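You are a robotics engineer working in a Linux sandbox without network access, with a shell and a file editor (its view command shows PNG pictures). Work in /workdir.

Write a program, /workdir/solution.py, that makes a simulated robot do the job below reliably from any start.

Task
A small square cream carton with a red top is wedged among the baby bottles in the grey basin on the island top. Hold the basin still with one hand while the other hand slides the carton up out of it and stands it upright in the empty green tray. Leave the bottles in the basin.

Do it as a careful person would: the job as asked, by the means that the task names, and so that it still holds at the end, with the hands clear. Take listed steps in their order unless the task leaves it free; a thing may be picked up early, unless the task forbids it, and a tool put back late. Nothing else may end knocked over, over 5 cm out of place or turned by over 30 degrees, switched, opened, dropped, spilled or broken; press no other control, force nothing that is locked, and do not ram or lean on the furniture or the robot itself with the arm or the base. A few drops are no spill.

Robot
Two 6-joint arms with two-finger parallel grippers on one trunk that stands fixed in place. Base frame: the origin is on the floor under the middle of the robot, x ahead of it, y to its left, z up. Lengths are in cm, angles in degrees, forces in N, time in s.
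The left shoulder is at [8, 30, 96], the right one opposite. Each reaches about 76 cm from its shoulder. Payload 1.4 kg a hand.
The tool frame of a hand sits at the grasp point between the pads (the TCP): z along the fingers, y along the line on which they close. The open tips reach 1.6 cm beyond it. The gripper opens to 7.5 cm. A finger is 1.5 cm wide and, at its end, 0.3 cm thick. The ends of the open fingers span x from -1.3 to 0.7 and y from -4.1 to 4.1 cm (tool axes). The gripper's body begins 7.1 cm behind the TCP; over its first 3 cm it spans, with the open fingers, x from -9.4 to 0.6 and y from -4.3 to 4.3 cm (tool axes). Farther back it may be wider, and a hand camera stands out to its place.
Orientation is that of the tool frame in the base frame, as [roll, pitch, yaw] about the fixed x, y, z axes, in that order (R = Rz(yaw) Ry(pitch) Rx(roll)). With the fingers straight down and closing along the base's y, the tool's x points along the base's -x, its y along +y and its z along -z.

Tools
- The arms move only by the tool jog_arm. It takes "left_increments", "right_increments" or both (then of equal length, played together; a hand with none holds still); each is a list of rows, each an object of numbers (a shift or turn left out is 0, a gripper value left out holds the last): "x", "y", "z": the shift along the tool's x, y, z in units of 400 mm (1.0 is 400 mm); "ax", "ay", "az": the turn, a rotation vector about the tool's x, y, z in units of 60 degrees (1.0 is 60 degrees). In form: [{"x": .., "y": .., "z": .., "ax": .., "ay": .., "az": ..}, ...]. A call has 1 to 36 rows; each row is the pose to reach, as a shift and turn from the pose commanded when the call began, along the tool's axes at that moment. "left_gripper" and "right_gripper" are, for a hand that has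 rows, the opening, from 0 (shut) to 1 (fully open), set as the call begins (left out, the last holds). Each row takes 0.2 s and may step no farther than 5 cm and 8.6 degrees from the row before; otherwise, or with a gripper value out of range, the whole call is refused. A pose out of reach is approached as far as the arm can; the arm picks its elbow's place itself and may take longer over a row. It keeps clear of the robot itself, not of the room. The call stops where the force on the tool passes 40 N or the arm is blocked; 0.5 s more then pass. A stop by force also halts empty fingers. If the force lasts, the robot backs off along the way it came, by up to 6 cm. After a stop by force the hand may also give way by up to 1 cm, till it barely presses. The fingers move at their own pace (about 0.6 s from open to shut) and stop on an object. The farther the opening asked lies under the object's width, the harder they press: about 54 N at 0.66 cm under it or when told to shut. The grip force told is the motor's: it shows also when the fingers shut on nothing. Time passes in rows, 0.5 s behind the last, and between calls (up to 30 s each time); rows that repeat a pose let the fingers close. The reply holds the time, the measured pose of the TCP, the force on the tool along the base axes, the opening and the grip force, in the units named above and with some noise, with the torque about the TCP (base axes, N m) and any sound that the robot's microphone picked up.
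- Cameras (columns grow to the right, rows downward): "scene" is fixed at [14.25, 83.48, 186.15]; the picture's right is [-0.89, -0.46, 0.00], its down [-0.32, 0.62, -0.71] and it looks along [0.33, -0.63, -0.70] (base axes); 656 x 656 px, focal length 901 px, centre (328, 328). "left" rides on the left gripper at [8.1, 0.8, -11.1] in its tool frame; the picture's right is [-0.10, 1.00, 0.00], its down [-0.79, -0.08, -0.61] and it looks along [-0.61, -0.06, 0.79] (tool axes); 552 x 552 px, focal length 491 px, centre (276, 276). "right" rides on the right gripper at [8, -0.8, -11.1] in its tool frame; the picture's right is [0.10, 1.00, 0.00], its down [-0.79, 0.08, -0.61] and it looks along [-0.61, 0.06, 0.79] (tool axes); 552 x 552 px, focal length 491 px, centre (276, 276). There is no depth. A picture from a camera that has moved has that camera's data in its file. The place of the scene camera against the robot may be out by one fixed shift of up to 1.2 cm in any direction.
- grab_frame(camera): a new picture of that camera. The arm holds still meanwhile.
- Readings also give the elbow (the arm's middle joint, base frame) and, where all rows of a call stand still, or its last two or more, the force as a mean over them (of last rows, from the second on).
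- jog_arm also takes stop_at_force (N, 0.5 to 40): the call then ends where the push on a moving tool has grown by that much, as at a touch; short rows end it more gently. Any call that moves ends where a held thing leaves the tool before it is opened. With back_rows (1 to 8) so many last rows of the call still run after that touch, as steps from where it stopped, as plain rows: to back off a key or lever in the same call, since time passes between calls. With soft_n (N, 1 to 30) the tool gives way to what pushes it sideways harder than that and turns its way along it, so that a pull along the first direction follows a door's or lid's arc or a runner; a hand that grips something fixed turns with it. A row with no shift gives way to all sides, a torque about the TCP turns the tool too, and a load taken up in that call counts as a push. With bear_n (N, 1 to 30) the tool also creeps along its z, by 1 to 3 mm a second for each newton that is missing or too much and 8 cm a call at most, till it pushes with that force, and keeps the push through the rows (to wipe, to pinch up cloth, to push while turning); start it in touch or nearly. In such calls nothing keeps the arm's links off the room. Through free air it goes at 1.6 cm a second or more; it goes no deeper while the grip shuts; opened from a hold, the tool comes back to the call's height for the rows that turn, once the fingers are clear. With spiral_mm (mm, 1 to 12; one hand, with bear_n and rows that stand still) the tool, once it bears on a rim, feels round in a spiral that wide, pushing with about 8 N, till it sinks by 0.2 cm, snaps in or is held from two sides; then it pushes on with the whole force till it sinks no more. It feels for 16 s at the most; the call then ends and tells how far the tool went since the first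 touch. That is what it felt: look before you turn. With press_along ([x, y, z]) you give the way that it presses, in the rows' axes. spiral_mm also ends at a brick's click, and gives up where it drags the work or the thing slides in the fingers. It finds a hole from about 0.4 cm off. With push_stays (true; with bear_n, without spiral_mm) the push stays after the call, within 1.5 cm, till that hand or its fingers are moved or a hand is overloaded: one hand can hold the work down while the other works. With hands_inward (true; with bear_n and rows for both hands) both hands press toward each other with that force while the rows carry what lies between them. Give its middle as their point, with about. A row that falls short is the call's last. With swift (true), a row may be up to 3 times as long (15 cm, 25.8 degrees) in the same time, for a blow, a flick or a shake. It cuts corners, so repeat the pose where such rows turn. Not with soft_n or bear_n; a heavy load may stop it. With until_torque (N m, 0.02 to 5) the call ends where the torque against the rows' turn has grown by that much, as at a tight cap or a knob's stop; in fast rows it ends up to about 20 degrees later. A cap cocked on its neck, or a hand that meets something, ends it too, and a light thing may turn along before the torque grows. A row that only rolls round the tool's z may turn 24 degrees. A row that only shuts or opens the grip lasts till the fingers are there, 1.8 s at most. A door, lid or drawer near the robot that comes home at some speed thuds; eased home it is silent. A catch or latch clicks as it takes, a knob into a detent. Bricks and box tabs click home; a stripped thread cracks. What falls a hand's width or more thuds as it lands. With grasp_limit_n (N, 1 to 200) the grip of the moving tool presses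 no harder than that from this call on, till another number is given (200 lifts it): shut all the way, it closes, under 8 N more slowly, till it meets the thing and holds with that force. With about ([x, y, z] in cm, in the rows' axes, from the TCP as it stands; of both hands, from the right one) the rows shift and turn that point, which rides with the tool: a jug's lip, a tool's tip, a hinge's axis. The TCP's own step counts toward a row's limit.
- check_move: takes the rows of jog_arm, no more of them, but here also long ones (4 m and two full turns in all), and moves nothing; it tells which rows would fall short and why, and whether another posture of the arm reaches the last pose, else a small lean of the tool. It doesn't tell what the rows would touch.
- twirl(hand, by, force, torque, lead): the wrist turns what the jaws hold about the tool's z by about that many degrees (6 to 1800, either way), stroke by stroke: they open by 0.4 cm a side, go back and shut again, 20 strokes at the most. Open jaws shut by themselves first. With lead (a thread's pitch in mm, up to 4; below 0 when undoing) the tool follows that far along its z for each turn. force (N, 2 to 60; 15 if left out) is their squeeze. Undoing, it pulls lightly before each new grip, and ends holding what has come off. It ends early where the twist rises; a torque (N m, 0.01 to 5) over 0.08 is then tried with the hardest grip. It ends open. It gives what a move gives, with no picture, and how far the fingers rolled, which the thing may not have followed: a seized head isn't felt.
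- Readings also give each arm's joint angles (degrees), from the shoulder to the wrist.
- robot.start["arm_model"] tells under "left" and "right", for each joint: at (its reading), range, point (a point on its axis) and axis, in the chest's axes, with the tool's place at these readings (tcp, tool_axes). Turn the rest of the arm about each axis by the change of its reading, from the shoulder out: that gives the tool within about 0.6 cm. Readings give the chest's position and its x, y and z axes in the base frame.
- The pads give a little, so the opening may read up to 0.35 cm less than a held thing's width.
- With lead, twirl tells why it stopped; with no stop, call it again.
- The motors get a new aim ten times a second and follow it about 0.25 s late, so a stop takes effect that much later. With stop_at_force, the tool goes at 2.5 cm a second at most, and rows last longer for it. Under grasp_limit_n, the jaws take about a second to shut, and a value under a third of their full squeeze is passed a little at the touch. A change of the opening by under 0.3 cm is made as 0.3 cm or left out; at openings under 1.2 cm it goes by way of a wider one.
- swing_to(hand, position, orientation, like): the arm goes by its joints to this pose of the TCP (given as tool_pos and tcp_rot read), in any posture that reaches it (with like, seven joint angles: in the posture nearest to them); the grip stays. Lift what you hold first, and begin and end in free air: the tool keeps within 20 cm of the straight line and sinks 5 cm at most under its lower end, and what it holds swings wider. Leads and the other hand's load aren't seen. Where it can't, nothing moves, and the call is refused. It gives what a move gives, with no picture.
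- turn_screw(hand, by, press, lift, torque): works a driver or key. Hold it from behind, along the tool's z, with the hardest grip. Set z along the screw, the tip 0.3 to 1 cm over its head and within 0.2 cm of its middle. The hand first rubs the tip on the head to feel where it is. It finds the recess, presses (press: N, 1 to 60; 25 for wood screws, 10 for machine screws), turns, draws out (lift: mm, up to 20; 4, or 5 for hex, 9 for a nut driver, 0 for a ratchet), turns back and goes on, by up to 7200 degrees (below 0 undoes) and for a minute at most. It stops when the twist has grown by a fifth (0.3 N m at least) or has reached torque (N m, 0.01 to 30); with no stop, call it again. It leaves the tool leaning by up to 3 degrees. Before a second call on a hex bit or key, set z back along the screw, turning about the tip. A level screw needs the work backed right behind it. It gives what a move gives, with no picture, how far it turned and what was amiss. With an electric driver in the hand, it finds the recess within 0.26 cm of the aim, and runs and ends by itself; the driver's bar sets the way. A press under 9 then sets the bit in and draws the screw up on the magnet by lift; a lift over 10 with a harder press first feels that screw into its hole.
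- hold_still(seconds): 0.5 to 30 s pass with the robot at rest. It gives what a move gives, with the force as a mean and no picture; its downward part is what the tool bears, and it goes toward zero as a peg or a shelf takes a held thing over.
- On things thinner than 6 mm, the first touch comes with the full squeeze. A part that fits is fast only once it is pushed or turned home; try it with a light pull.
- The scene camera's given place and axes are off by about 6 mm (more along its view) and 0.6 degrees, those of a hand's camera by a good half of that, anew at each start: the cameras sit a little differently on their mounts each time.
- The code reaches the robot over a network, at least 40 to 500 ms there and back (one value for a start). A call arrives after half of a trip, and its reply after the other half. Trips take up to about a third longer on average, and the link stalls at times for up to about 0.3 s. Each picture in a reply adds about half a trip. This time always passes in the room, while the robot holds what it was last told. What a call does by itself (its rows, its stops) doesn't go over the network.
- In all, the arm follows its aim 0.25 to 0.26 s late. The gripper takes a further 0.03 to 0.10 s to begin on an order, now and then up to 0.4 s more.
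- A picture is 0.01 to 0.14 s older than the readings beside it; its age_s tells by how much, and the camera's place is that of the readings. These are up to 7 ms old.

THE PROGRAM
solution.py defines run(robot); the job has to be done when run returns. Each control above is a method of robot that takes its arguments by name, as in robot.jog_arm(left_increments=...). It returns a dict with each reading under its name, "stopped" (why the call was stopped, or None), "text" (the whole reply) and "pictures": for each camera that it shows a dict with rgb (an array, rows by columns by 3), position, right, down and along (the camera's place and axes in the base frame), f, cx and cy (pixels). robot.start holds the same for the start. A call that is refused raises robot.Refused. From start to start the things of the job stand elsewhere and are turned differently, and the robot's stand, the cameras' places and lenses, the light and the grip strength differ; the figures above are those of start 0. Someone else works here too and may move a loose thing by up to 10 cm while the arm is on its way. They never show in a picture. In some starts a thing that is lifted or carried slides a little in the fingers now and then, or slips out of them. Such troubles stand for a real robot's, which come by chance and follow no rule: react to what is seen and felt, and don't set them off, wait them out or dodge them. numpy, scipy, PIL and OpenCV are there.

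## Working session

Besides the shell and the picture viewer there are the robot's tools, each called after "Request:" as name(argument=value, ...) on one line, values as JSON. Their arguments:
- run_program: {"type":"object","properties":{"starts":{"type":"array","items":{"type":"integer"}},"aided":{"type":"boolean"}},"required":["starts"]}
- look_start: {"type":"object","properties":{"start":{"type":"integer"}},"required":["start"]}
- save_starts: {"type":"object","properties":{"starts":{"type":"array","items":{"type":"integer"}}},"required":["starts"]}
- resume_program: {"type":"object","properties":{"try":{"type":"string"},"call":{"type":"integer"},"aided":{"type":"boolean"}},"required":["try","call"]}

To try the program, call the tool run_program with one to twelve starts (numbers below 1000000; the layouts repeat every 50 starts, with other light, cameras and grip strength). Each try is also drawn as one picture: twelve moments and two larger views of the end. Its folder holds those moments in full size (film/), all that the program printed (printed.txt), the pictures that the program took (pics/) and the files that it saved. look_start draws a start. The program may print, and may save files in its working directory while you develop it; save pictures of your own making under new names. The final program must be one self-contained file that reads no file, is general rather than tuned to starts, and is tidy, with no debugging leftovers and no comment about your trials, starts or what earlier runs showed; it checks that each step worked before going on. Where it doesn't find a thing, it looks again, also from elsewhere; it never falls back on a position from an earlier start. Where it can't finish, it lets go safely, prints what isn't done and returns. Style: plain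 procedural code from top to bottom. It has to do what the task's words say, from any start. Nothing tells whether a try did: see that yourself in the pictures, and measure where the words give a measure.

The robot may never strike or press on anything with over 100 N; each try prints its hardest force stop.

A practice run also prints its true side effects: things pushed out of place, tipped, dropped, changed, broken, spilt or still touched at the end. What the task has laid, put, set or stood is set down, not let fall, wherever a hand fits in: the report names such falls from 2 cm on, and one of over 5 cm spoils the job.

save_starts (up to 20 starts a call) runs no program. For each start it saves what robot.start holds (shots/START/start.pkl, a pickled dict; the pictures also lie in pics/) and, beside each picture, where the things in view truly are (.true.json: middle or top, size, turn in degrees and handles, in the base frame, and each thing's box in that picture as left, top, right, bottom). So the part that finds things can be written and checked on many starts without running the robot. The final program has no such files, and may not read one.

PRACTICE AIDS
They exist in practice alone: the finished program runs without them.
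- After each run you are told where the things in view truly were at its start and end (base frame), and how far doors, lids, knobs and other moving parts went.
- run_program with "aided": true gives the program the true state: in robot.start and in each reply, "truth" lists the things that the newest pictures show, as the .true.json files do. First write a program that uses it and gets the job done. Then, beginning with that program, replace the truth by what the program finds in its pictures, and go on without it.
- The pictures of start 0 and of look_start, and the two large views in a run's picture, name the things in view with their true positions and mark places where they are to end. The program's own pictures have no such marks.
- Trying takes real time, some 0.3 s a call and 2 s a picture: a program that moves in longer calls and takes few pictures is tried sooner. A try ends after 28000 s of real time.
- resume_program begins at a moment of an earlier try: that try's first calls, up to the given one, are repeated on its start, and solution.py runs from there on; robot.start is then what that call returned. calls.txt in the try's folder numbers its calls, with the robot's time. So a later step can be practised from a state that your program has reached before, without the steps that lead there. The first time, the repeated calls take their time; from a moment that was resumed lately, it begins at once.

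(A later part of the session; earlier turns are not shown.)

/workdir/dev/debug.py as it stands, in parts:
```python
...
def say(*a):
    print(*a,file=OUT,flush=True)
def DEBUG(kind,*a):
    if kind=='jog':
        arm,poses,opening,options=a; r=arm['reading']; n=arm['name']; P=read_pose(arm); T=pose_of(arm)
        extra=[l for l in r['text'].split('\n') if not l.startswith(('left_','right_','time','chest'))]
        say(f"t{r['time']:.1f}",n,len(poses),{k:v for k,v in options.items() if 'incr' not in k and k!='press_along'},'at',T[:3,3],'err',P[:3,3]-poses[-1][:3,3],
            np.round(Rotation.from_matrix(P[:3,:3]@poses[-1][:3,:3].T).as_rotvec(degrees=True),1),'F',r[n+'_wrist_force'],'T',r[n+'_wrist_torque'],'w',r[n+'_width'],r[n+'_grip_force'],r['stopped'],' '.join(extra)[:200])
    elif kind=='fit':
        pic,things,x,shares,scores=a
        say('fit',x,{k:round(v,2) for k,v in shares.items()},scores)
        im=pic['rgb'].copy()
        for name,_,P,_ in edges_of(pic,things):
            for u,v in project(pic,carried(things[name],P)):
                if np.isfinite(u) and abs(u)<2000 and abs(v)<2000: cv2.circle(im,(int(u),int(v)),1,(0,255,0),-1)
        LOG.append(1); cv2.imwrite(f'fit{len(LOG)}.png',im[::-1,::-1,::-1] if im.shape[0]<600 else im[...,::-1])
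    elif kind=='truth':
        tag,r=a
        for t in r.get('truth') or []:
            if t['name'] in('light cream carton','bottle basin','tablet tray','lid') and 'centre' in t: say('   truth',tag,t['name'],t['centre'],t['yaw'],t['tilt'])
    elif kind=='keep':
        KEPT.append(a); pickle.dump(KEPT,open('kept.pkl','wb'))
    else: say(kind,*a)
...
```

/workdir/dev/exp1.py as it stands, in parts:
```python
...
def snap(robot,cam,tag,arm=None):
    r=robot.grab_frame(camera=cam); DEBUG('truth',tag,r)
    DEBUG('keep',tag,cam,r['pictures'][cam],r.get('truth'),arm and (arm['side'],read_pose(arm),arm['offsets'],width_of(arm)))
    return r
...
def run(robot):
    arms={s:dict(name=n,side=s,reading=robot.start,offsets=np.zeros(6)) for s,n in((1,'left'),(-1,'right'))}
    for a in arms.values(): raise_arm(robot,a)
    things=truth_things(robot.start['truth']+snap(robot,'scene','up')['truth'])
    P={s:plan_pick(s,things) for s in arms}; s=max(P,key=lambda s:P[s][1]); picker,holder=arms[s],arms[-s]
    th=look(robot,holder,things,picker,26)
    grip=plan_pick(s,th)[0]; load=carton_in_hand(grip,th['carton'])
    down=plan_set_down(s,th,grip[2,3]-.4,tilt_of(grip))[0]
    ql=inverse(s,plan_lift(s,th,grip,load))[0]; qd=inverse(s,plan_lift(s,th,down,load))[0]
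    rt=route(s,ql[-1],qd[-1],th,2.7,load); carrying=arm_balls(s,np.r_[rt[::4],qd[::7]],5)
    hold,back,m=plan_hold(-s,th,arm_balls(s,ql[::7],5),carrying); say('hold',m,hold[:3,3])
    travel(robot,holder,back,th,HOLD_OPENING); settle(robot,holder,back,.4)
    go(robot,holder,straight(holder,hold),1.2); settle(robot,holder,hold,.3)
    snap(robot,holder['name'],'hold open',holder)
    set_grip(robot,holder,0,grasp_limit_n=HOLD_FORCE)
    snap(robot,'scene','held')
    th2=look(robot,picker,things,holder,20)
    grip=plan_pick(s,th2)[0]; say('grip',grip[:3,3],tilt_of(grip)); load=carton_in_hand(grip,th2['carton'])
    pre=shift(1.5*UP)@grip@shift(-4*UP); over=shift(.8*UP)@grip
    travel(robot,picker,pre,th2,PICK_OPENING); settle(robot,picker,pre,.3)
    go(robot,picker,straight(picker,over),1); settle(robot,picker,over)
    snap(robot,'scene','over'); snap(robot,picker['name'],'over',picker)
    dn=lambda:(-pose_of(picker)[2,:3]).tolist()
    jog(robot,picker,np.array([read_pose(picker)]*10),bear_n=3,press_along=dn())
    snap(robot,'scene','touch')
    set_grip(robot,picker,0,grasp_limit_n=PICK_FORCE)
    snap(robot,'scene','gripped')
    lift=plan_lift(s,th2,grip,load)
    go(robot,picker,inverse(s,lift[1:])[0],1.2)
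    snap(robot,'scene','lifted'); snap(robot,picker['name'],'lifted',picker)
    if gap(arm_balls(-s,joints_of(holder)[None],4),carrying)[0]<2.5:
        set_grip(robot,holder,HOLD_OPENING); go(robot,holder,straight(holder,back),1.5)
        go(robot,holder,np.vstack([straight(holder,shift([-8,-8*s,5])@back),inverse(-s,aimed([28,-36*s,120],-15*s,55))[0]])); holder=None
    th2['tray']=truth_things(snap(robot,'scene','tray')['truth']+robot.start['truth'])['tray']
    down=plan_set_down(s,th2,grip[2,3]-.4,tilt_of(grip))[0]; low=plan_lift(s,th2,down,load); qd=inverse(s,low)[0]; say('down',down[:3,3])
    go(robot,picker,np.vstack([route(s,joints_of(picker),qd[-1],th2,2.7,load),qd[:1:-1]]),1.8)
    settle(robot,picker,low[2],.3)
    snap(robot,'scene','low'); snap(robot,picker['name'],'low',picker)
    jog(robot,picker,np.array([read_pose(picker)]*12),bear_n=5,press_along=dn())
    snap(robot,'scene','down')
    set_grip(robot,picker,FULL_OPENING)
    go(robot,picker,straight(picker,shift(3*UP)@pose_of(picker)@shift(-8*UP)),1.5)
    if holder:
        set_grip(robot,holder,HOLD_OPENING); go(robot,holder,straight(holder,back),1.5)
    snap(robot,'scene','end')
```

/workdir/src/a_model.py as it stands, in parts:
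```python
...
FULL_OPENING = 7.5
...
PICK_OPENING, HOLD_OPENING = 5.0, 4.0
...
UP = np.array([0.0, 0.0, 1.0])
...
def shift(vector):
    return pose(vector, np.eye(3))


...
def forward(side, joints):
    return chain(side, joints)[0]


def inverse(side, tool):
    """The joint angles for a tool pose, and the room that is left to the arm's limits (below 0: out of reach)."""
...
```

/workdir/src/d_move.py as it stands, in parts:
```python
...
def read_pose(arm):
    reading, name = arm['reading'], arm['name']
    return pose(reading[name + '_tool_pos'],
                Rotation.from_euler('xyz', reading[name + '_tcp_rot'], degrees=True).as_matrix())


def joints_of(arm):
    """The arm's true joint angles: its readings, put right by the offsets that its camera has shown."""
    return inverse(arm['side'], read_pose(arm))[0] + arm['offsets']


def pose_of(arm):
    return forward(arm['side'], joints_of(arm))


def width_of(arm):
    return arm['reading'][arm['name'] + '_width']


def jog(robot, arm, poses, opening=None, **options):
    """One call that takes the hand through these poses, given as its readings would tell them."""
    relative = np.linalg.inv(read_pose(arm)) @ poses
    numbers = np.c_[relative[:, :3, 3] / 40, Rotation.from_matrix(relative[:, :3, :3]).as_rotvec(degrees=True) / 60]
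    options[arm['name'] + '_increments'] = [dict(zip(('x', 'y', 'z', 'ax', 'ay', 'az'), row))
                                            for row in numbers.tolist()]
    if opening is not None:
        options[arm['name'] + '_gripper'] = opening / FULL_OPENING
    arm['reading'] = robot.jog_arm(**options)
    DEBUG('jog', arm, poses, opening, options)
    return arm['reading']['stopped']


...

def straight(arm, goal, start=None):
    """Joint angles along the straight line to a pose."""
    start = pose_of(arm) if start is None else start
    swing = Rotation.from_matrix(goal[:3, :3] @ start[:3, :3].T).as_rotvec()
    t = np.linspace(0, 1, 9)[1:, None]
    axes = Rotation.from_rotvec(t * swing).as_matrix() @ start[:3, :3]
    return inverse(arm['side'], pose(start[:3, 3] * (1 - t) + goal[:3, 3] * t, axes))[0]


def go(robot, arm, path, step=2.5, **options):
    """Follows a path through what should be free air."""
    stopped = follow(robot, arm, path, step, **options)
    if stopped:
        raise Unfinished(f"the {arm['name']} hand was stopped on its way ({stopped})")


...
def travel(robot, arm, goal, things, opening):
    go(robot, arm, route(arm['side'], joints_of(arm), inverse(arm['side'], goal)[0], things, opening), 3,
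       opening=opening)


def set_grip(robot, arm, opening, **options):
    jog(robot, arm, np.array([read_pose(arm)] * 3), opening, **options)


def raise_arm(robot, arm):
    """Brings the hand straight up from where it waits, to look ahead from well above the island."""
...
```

View /workdir/view/a.png

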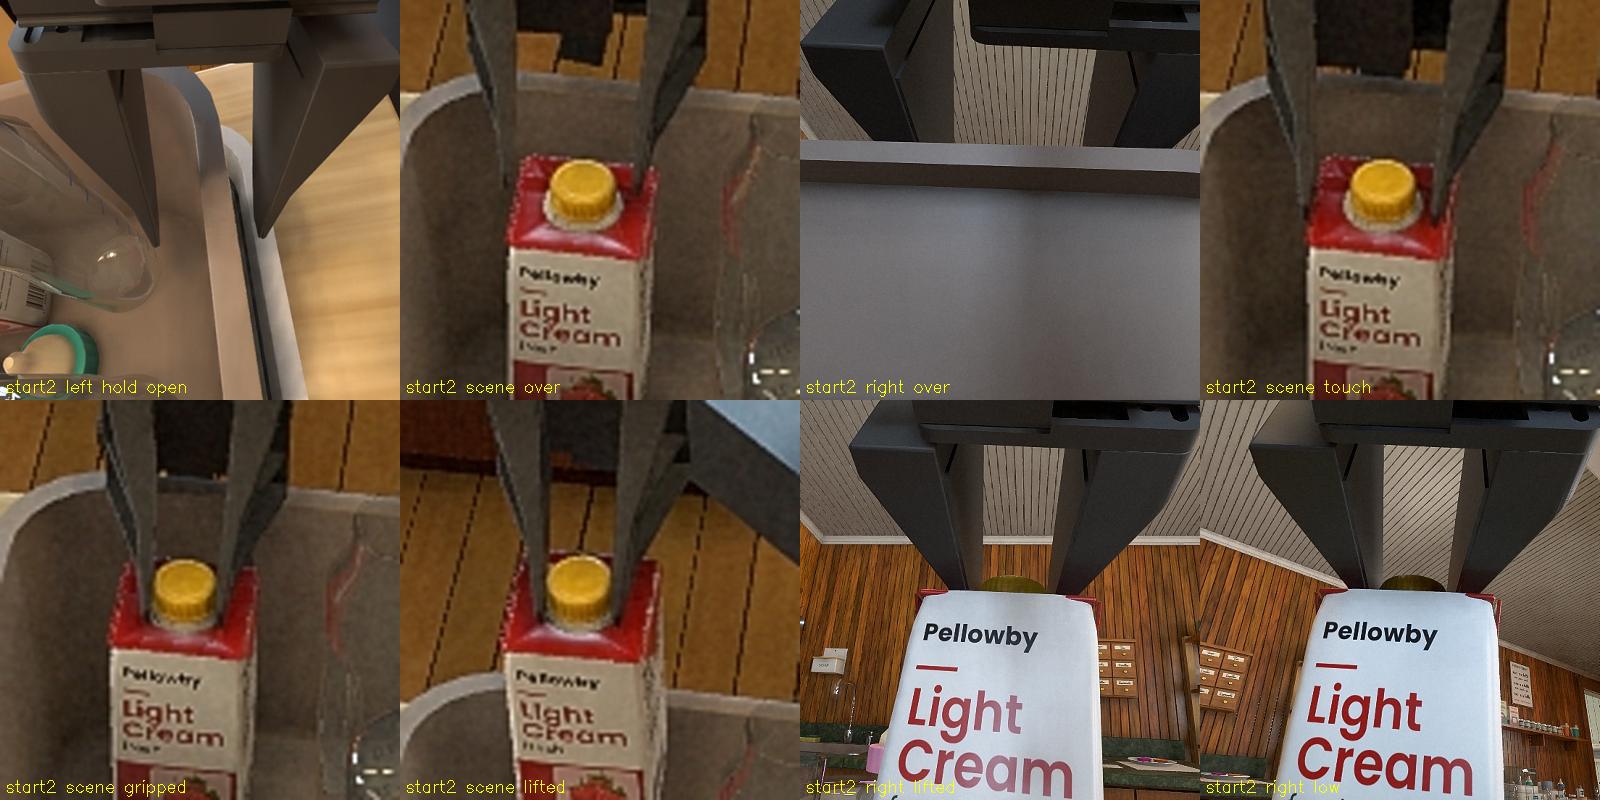

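```bash
cd /workdir; python - <<'E'
s=open('src/d_move.py').read()
old=s[s.index('def jog('):s.index('def straight(')]
new='''def jog(robot, arm, path, opening=None, **options):
    """One call through true joint angles, each aimed beyond its goal by as much as the joints now lag."""
    side, name = arm['side'], arm['name']
    aims = forward(side, path - arm['offsets'] + arm['lag'])
    relative = np.linalg.inv(arm['aim']) @ aims
    numbers = np.c_[relative[:, :3, 3] / 40, Rotation.from_matrix(relative[:, :3, :3]).as_rotvec(degrees=True) / 60]
    options[name + '_increments'] = [dict(zip(('x', 'y', 'z', 'ax', 'ay', 'az'), row)) for row in numbers.tolist()]
    if opening is not None:
        options[name + '_gripper'] = opening / FULL_OPENING
    before = joints_of(arm)
    arm['reading'] = reply = robot.jog_arm(**options)
    stopped = reply['stopped'] or ('out of reach' if 'out of reach' in reply['text'] else None)
    arm['aim'] = read_pose(arm) if stopped else aims[-1]
    arm['lag'] = inverse(side, arm['aim'])[0] - inverse(side, read_pose(arm))[0]
    DEBUG('jog', arm, path, before, options)
    return stopped


def follow(robot, arm, path, step=2.5, rows_a_call=34, **options):
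    """Takes the arm along true joint angles at about step cm a row. Returns why it was stopped, if it was."""
    corners = np.vstack([joints_of(arm), path])
    way = np.maximum(np.linalg.norm(np.diff(forward(arm['side'], corners)[:, :3, 3], axis=0), axis=1) / step,
                     np.linalg.norm(np.diff(corners, axis=0), axis=1) / (2 * step))
    way = np.r_[0, np.cumsum(way + 1e-6)]
    at = np.linspace(0, way[-1], int(np.ceil(way[-1])) + 1)[1:]
    rows = np.stack([np.interp(at, way, column) for column in corners.T], 1)
    for part in np.array_split(rows, int(np.ceil(len(rows) / rows_a_call))):
        stopped = jog(robot, arm, np.vstack([part, part[-1]]), **options)
        if stopped:
            return stopped
    return None


'''
s=s.replace(old,new).replace("jog(robot, arm, np.array([read_pose(arm)] * 3), opening, **options)","jog(robot, arm, np.array([joints_of(arm)] * 3), opening, **options)")
open('src/d_move.py','w').write(s)
s=open('dev/debug.py').read()
old=s[s.index("        arm,poses,opening"):s.index("    elif kind=='fit'")]
new='''        arm,path,before,options=a; r=arm['reading']; n=arm['name']; T=pose_of(arm); G=forward(arm['side'],path[-1])
        extra=[l for l in r['text'].split('\\n') if not l.startswith(('left_','right_','time','chest')) and 'joints allow' not in l]
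        d=path[-1]-np.vstack([before,path])[max(-5,-len(path)-1)]
        JOGS.append((n,path,before,joints_of(arm),arm['lag'],arm['offsets'],width_of(arm),r[n+'_grip_force'])); pickle.dump(JOGS,open('jogs.pkl','wb'))
        say(f"t{r['time']:.1f}",n[0],len(path),*[f'{k[-7:]}={v:.2f}' for k,v in options.items() if 'incr' not in k and k!='press_along'],'at',np.round(T[:3,3],1),'err',np.round(T[:3,3]-G[:3,3],1),
            'lag',np.round(arm['lag'],1),'dq',np.round(d).astype(int),'Fz',r[n+'_wrist_force'][2],'w',r[n+'_width'],r[n+'_grip_force'],r['stopped'] or '',' '.join(extra)[:200])
'''
s=s.replace(old,new)+'JOGS=[]\n'
s=s.replace("""            if t['name'] in('light cream carton','bottle basin','tablet tray','lid') and 'centre' in t: say('   truth',tag,t['name'],t['centre'],t['yaw'],t['tilt'])""",
"""            if t['name'] in('bottle basin','tablet tray','lid') and 'centre' in t: o+=[t['name'][:3],t['centre'],int(t['yaw']),t['tilt']]
        say('   truth',tag,*o)""").replace("        tag,r=a\n","        tag,r=a; o=[]\n").replace("{k:round(v,2) for k,v in shares.items()}","{str(k):round(float(v),2) for k,v in shares.items()}")
open('dev/debug.py','w').write(s)
s=open('dev/exp1.py').read()
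s=s.replace("offsets=np.zeros(6))","offsets=np.zeros(6),lag=np.zeros(6))").replace("for a in arms.values(): raise_arm(robot,a)","for a in arms.values(): a['aim']=read_pose(a); raise_arm(robot,a)")
s=s.replace("    snap(robot,holder['name'],'hold open',holder)\n","").replace("    snap(robot,'scene','held')\n","")
s=s.replace("""    snap(robot,'scene','over'); snap(robot,picker['name'],'over',picker)
    dn=lambda:(-pose_of(picker)[2,:3]).tolist()
    jog(robot,picker,np.array([read_pose(picker)]*10),bear_n=3,press_along=dn())
    snap(robot,'scene','touch')
""","""    set_grip(robot,picker,3.9)
    for z in(.2,-.4,-1.0): go(robot,picker,inverse(s,shift(z*UP)@grip)[0],.4)
    snap(robot,'scene','touch')
""").replace("    snap(robot,'scene','gripped')\n","")
s=s.replace("    go(robot,picker,inverse(s,lift[1:])[0],1.2)\n","    for part in (lift[1:3],lift[3:6],lift[6:11],lift[11:]): go(robot,picker,inverse(s,part)[0],1.2)\n")
s=s.replace("""    snap(robot,'scene','low'); snap(robot,picker['name'],'low',picker)
    jog(robot,picker,np.array([read_pose(picker)]*12),bear_n=5,press_along=dn())
""","""    snap(robot,picker['name'],'low',picker)
    for z in(1,.3,-.4,-1.1): go(robot,picker,inverse(s,shift(z*UP)@down)[0],.4)
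""").replace("travel(robot,picker,pre,th2,PICK_OPENING)","travel(robot,picker,pre,th2,5.5)").replace("    snap(robot,'scene','end')\n","")
open('dev/exp1.py','w').write(s)
E
cat src/a_model.py src/b_plan.py src/c_see.py src/d_move.py dev/debug.py dev/exp1.py > solution.py; python -c "exec(open('solution.py').read())"; rm -f trace.txt
```

```text
(no output)
```

Request:
run_program(starts=[4,6,3,12,10,1], aided=true)

```text
start 4: the program ran to its end; ended at 72 s after 39 calls; force stops 0; side effects: none; picture: runs/006_start4/film.png
truly, at the start (base frame, cm): bottle basin middle [57.5, 11.7, 97.1], turned 180.0 degrees; light cream carton middle [49.5, 7.2, 97.9], turned 90.0 degrees; tablet tray top [40.9, -22.5, 90.9], turned -151.0 degrees; baby bottle middle [49.0, 15.7, 100.0], turned -150.0 degrees; lid middle [49.5, 7.2, 104.4], turned 90.0 degrees; baby bottle middle [58.7, 17.5, 98.8], turned 150.0 degrees; tablet tray middle [40.9, -22.5, 93.0], turned -151.0 degrees; bottle teat ring middle [54.7, 11.4, 94.0], turned 90.0 degrees; collapsible tub middle [57.5, 11.7, 93.0], turned 180.0 degrees; bottle cover middle [60.7, 11.3, 93.6], turned 90.0 degrees; bottle teat ring middle [56.3, 5.5, 94.0], turned 90.0 degrees; bottle teat ring middle [66.1, 16.9, 108.8], turned 90.0 degrees; baby bottle middle [66.1, 16.9, 99.4], turned 90.0 degrees; baby bottle middle [64.1, 6.1, 96.8], turned -90.0 degrees
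truly, at the end (base frame, cm): bottle basin middle [57.1, 11.2, 97.1], turned 179.0 degrees; light cream carton middle [41.1, -22.1, 97.5], turned 61.0 degrees; lid middle [41.1, -22.1, 104.0], turned 61.0 degrees; baby bottle middle [48.7, 15.4, 100.0], turned -151.0 degrees; tablet tray middle [40.9, -22.5, 93.0], turned -151.0 degrees; baby bottle middle [58.4, 17.0, 98.8], turned 149.0 degrees; bottle teat ring middle [54.3, 10.9, 94.0], turned 89.0 degrees; bottle teat ring middle [65.8, 16.2, 108.8], turned 89.0 degrees; collapsible tub middle [57.5, 11.6, 93.0], turned -180.0 degrees; baby bottle middle [65.8, 16.2, 99.4], turned 89.0 degrees; bottle cover middle [60.3, 10.7, 93.6], turned 89.0 degrees; bottle teat ring middle [55.7, 5.0, 94.0], turned 89.0 degrees; baby bottle middle [63.6, 5.4, 96.8], turned -91.0 degrees

start 6: the program ran to its end; ended at 77 s after 42 calls; force stops 0; side effects: none; picture: runs/006_start6/film.png
truly, at the start (base frame, cm): bottle basin middle [62.7, 18.6, 97.1], turned -135.0 degrees; light cream carton middle [60.2, 9.8, 97.9], turned 135.0 degrees; tablet tray top [74.0, -19.7, 90.9], turned 171.0 degrees; baby bottle middle [59.5, 23.5, 98.8], turned -165.0 degrees; baby bottle middle [65.1, 28.4, 99.4], turned 135.0 degrees; baby bottle middle [53.9, 15.4, 100.0], turned -105.0 degrees; collapsible tub middle [62.7, 18.6, 93.0], turned -135.0 degrees; bottle teat ring middle [61.0, 16.4, 94.0], turned 135.0 degrees; bottle cover middle [65.3, 20.6, 93.6], turned 135.0 degrees; bottle teat ring middle [65.1, 28.4, 108.8], turned 135.0 degrees; tablet tray middle [74.0, -19.7, 93.0], turned 171.0 degrees; baby bottle middle [71.3, 19.3, 96.8], turned -45.0 degrees; lid middle [60.2, 9.8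, 104.4], turned 135.0 degrees
truly, at the end (base frame, cm): bottle basin middle [62.7, 18.6, 97.1], turned -134.0 degrees; light cream carton middle [76.4, -17.9, 97.5], turned 100.0 degrees; tablet tray top [74.0, -19.7, 90.9], turned 171.0 degrees; lid middle [76.4, -17.9, 104.0], turned 100.0 degrees; baby bottle middle [53.9, 15.3, 100.0], turned -104.0 degrees; baby bottle middle [59.4, 23.5, 98.8], turned -164.0 degrees; bottle teat ring middle [65.0, 28.4, 108.8], turned 136.0 degrees; tablet tray middle [74.0, -19.7, 93.0], turned 171.0 degrees; bottle teat ring middle [60.9, 16.4, 94.0], turned 136.0 degrees; baby bottle middle [65.0, 28.4, 99.4], turned 136.0 degrees; collapsible tub middle [62.7, 18.6, 93.0], turned -135.0 degrees; bottle cover middle [65.2, 20.6, 93.6], turned 136.0 degrees; bottle teat ring middle [66.3, 13.4, 94.0], turned 136.0 degrees; baby bottle middle [71.3, 19.4, 96.8], turned -44.0 degrees

start 3: the program ran to its end; ended at 76 s after 44 calls; force stops 0; side effects: none; picture: runs/006_start3/film.png
truly, at the start (base frame, cm): bottle basin middle [51.8, -12.0, 97.1], turned 0.0 degrees; light cream carton middle [59.8, -7.5, 97.9], turned -90.0 degrees; tablet tray top [62.0, 16.4, 90.9], turned 2.0 degrees; baby bottle middle [43.2, -17.2, 99.4], turned -90.0 degrees; baby bottle middle [50.6, -17.8, 98.8], turned -30.0 degrees; bottle teat ring middle [43.2, -17.2, 108.8], turned -90.0 degrees; bottle cover middle [48.6, -11.6, 93.6], turned -90.0 degrees; collapsible tub middle [51.8, -12.0, 93.0], turned 0.0 degrees; bottle teat ring middle [54.6, -11.7, 94.0], turned -90.0 degrees; baby bottle middle [60.3, -16.0, 100.0], turned 30.0 degrees; baby bottle middle [45.2, -6.4, 96.8], turned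 90.0 degrees; foil box middle [48.0, -11.0, 69.2], turned -90.0 degrees; wax paper box middle [48.0, 35.0, 75.5], turned -90.0 degrees; snack bags box middle [45.0, 60.0, 73.4], turned -90.0 degrees; lid middle [59.8, -7.5, 104.4], turned -90.0 degrees; small basket middle [48.5, 35.5, 69.7], turned -90.0 degrees
truly, at the end (base frame, cm): bottle basin middle [51.6, -12.0, 97.1], turned 0.0 degrees; light cream carton middle [63.6, 16.6, 97.5], turned -50.0 degrees; tablet tray top [62.0, 16.4, 90.9], turned 2.0 degrees; lid middle [63.6, 16.6, 104.0], turned -50.0 degrees; bottle teat ring middle [43.0, -17.1, 108.8], turned -90.0 degrees; baby bottle middle [45.0, -6.4, 96.8], turned 90.0 degrees; baby bottle middle [43.0, -17.1, 99.4], turned -90.0 degrees; tablet tray middle [62.0, 16.4, 93.0], turned 2.0 degrees; bottle cover middle [48.4, -11.6, 93.6], turned -90.0 degrees; baby bottle middle [50.4, -17.8, 98.8], turned -30.0 degrees; collapsible tub middle [51.8, -12.0, 93.0], turned 0.0 degrees; bottle teat ring middle [54.4, -11.7, 94.0], turned -90.0 degrees; baby bottle middle [60.1, -16.0, 100.0], turned 30.0 degrees; storage bags box middle [40.0, 13.5, 69.2], turned -94.0 degrees; small basket middle [48.5, 35.5, 69.7], turned -90.0 degrees

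start 12: the program ran to its end; ended at 78 s after 41 calls; force stops 0; side effects: none; picture: runs/006_start12/film.png
truly, at the start (base frame, cm): bottle basin middle [57.5, -12.2, 97.1], turned 0.0 degrees; light cream carton middle [65.5, -7.7, 97.9], turned -90.0 degrees; tablet tray top [69.3, 21.8, 90.9], turned -131.0 degrees; snack bags box middle [45.0, 40.0, 73.4], turned -90.0 degrees; wax paper box middle [48.0, 15.0, 75.5], turned -90.0 degrees; bottle teat ring middle [48.9, -17.4, 108.8], turned -90.0 degrees; baby bottle middle [48.9, -17.4, 99.4], turned -90.0 degrees; tablet tray middle [69.3, 21.8, 93.0], turned -131.0 degrees; white storage bin middle [51.5, 40.0, 70.7], turned -90.0 degrees; small basket middle [48.5, 15.5, 69.7], turned -90.0 degrees; baby bottle middle [50.9, -6.6, 96.8], turned 90.0 degrees; baby bottle middle [56.3, -18.0, 98.8], turned -30.0 degrees; child lock middle [34.0, 9.5, 63.5], turned to 0.0 degrees (shut 0.0, open 90.0); foil box middle [48.0, -31.0, 69.2], turned -90.0 degrees
truly, at the end (base frame, cm): bottle basin middle [57.2, -12.1, 97.1], turned 0.0 degrees; light cream carton middle [67.7, 22.0, 97.5], turned -47.0 degrees; tablet tray top [69.3, 21.8, 90.9], turned -131.0 degrees; lid middle [67.7, 22.0, 104.0], turned -47.0 degrees; bottle teat ring middle [48.6, -17.4, 108.8], turned -90.0 degrees; baby bottle middle [50.6, -6.6, 96.8], turned 90.0 degrees; baby bottle middle [48.6, -17.4, 99.4], turned -90.0 degrees; tablet tray middle [69.3, 21.8, 93.0], turned -131.0 degrees; baby bottle middle [56.0, -17.9, 98.8], turned -30.0 degrees; bottle cover middle [54.0, -11.8, 93.6], turned -90.0 degrees; bottle teat ring middle [56.9, -5.6, 94.0], turned -86.0 degrees; collapsible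 tub middle [57.5, -12.2, 93.0], turned 0.0 degrees; bottle teat ring middle [60.0, -11.8, 94.0], turned -90.0 degrees; baby bottle middle [65.7, -16.1, 100.0], turned 30.0 degrees; storage bags box middle [40.0, -6.5, 69.2], turned -94.0 degrees; small basket middle [48.5, 15.5, 69.7], turned -90.0 degrees
truly, parts that move: child lock turns from 0 (shut) to 90 (open) degrees: 0 at the start, 0 to 0 on the way, 0 at the end

start 10: the program ran to its end; ended at 87 s after 42 calls; force stops 0; side effects: none; picture: runs/006_start10/film.png
truly, at the start (base frame, cm): bottle basin middle [42.9, 17.2, 97.1], turned -135.0 degrees; light cream carton middle [40.4, 8.3, 97.9], turned 135.0 degrees; tablet tray top [60.7, -12.0, 90.9], turned -50.0 degrees; tablet tray middle [60.7, -12.0, 93.0], turned -50.0 degrees; baby bottle middle [39.7, 22.1, 98.8], turned -165.0 degrees; baby bottle middle [45.3, 26.9, 99.4], turned 135.0 degrees; bottle teat ring middle [45.3, 26.9, 108.8], turned 135.0 degrees; baby bottle middle [34.1, 14.0, 100.0], turned -105.0 degrees; bottle cover middle [45.5, 19.2, 93.6], turned 135.0 degrees; collapsible tub middle [42.9, 17.2, 93.0], turned -135.0 degrees; bottle teat ring middle [41.2, 15.0, 94.0], turned 135.0 degrees; baby bottle middle [51.5, 17.9, 96.8], turned -45.0 degrees; lid middle [40.4, 8.3, 104.4], turned 135.0 degrees
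truly, at the end (base frame, cm): bottle basin middle [43.5, 16.4, 97.1], turned -138.0 degrees; light cream carton middle [61.0, -11.4, 97.5], turned 104.0 degrees; tablet tray top [60.7, -12.0, 90.9], turned -51.0 degrees; lid middle [61.0, -11.4, 104.0], turned 104.0 degrees; baby bottle middle [34.5, 13.8, 100.0], turned -108.0 degrees; baby bottle middle [40.5, 21.6, 98.8], turned -168.0 degrees; tablet tray middle [60.7, -12.0, 93.0], turned -51.0 degrees; bottle teat ring middle [41.6, 14.4, 94.0], turned 132.0 degrees; bottle teat ring middle [46.5, 26.1, 108.8], turned 132.0 degrees; collapsible tub middle [42.9, 17.1, 93.0], turned -135.0 degrees; baby bottle middle [46.5, 26.1, 99.4], turned 132.0 degrees; bottle cover middle [46.1, 18.3, 93.6], turned 132.0 degrees; bottle teat ring middle [46.7, 11.0, 94.0], turned 132.0 degrees; baby bottle middle [52.2, 16.7, 96.8], turned -48.0 degrees

start 1: the program ran to its end; ended at 92 s after 44 calls; force stops 0; side effects: none; picture: runs/006_start1/film.png
truly, at the start (base frame, cm): bottle basin middle [47.8, -12.0, 97.1], turned 0.0 degrees; light cream carton middle [55.8, -7.5, 97.9], turned -90.0 degrees; tablet tray top [70.6, 14.7, 90.9], turned 103.0 degrees; baby bottle middle [39.2, -17.2, 99.4], turned -90.0 degrees; baby bottle middle [46.6, -17.8, 98.8], turned -30.0 degrees; bottle cover middle [44.6, -11.6, 93.6], turned -90.0 degrees; bottle teat ring middle [39.2, -17.2, 108.8], turned -90.0 degrees; collapsible tub middle [47.8, -12.0, 93.0], turned 0.0 degrees; bottle teat ring middle [50.6, -11.7, 94.0], turned -90.0 degrees; baby bottle middle [56.3, -16.0, 100.0], turned 30.0 degrees; baby bottle middle [41.2, -6.4, 96.8], turned 90.0 degrees; foil box middle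 [48.0, -11.0, 69.2], turned -90.0 degrees; wax paper box middle [48.0, 35.0, 75.5], turned -90.0 degrees; snack bags box middle [45.0, 60.0, 73.4], turned -90.0 degrees; lid middle [55.8, -7.5, 104.4], turned -90.0 degrees; small basket middle [48.5, 35.5, 69.7], turned -90.0 degrees
truly, at the end (base frame, cm): bottle basin middle [47.2, -12.0, 97.1], turned 0.0 degrees; light cream carton middle [71.1, 14.6, 97.5], turned -45.0 degrees; tablet tray top [70.6, 14.7, 90.9], turned 103.0 degrees; lid middle [71.1, 14.6, 104.0], turned -45.0 degrees; bottle teat ring middle [38.7, -17.2, 108.8], turned -90.0 degrees; baby bottle middle [38.7, -17.2, 99.4], turned -90.0 degrees; baby bottle middle [40.7, -6.4, 96.8], turned 90.0 degrees; baby bottle middle [46.1, -17.8, 98.8], turned -30.0 degrees; tablet tray middle [70.6, 14.7, 93.0], turned 103.0 degrees; bottle cover middle [44.2, -11.6, 93.6], turned -90.0 degrees; collapsible tub middle [47.8, -12.0, 93.0], turned 0.0 degrees; bottle teat ring middle [50.2, -11.7, 94.0], turned -90.0 degrees; baby bottle middle [55.8, -16.0, 100.0], turned 30.0 degrees; wax paper box middle [48.0, 35.0, 75.5], turned -90.0 degrees; foil box middle [48.0, -11.0, 69.2], turned -90.0 degrees
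```

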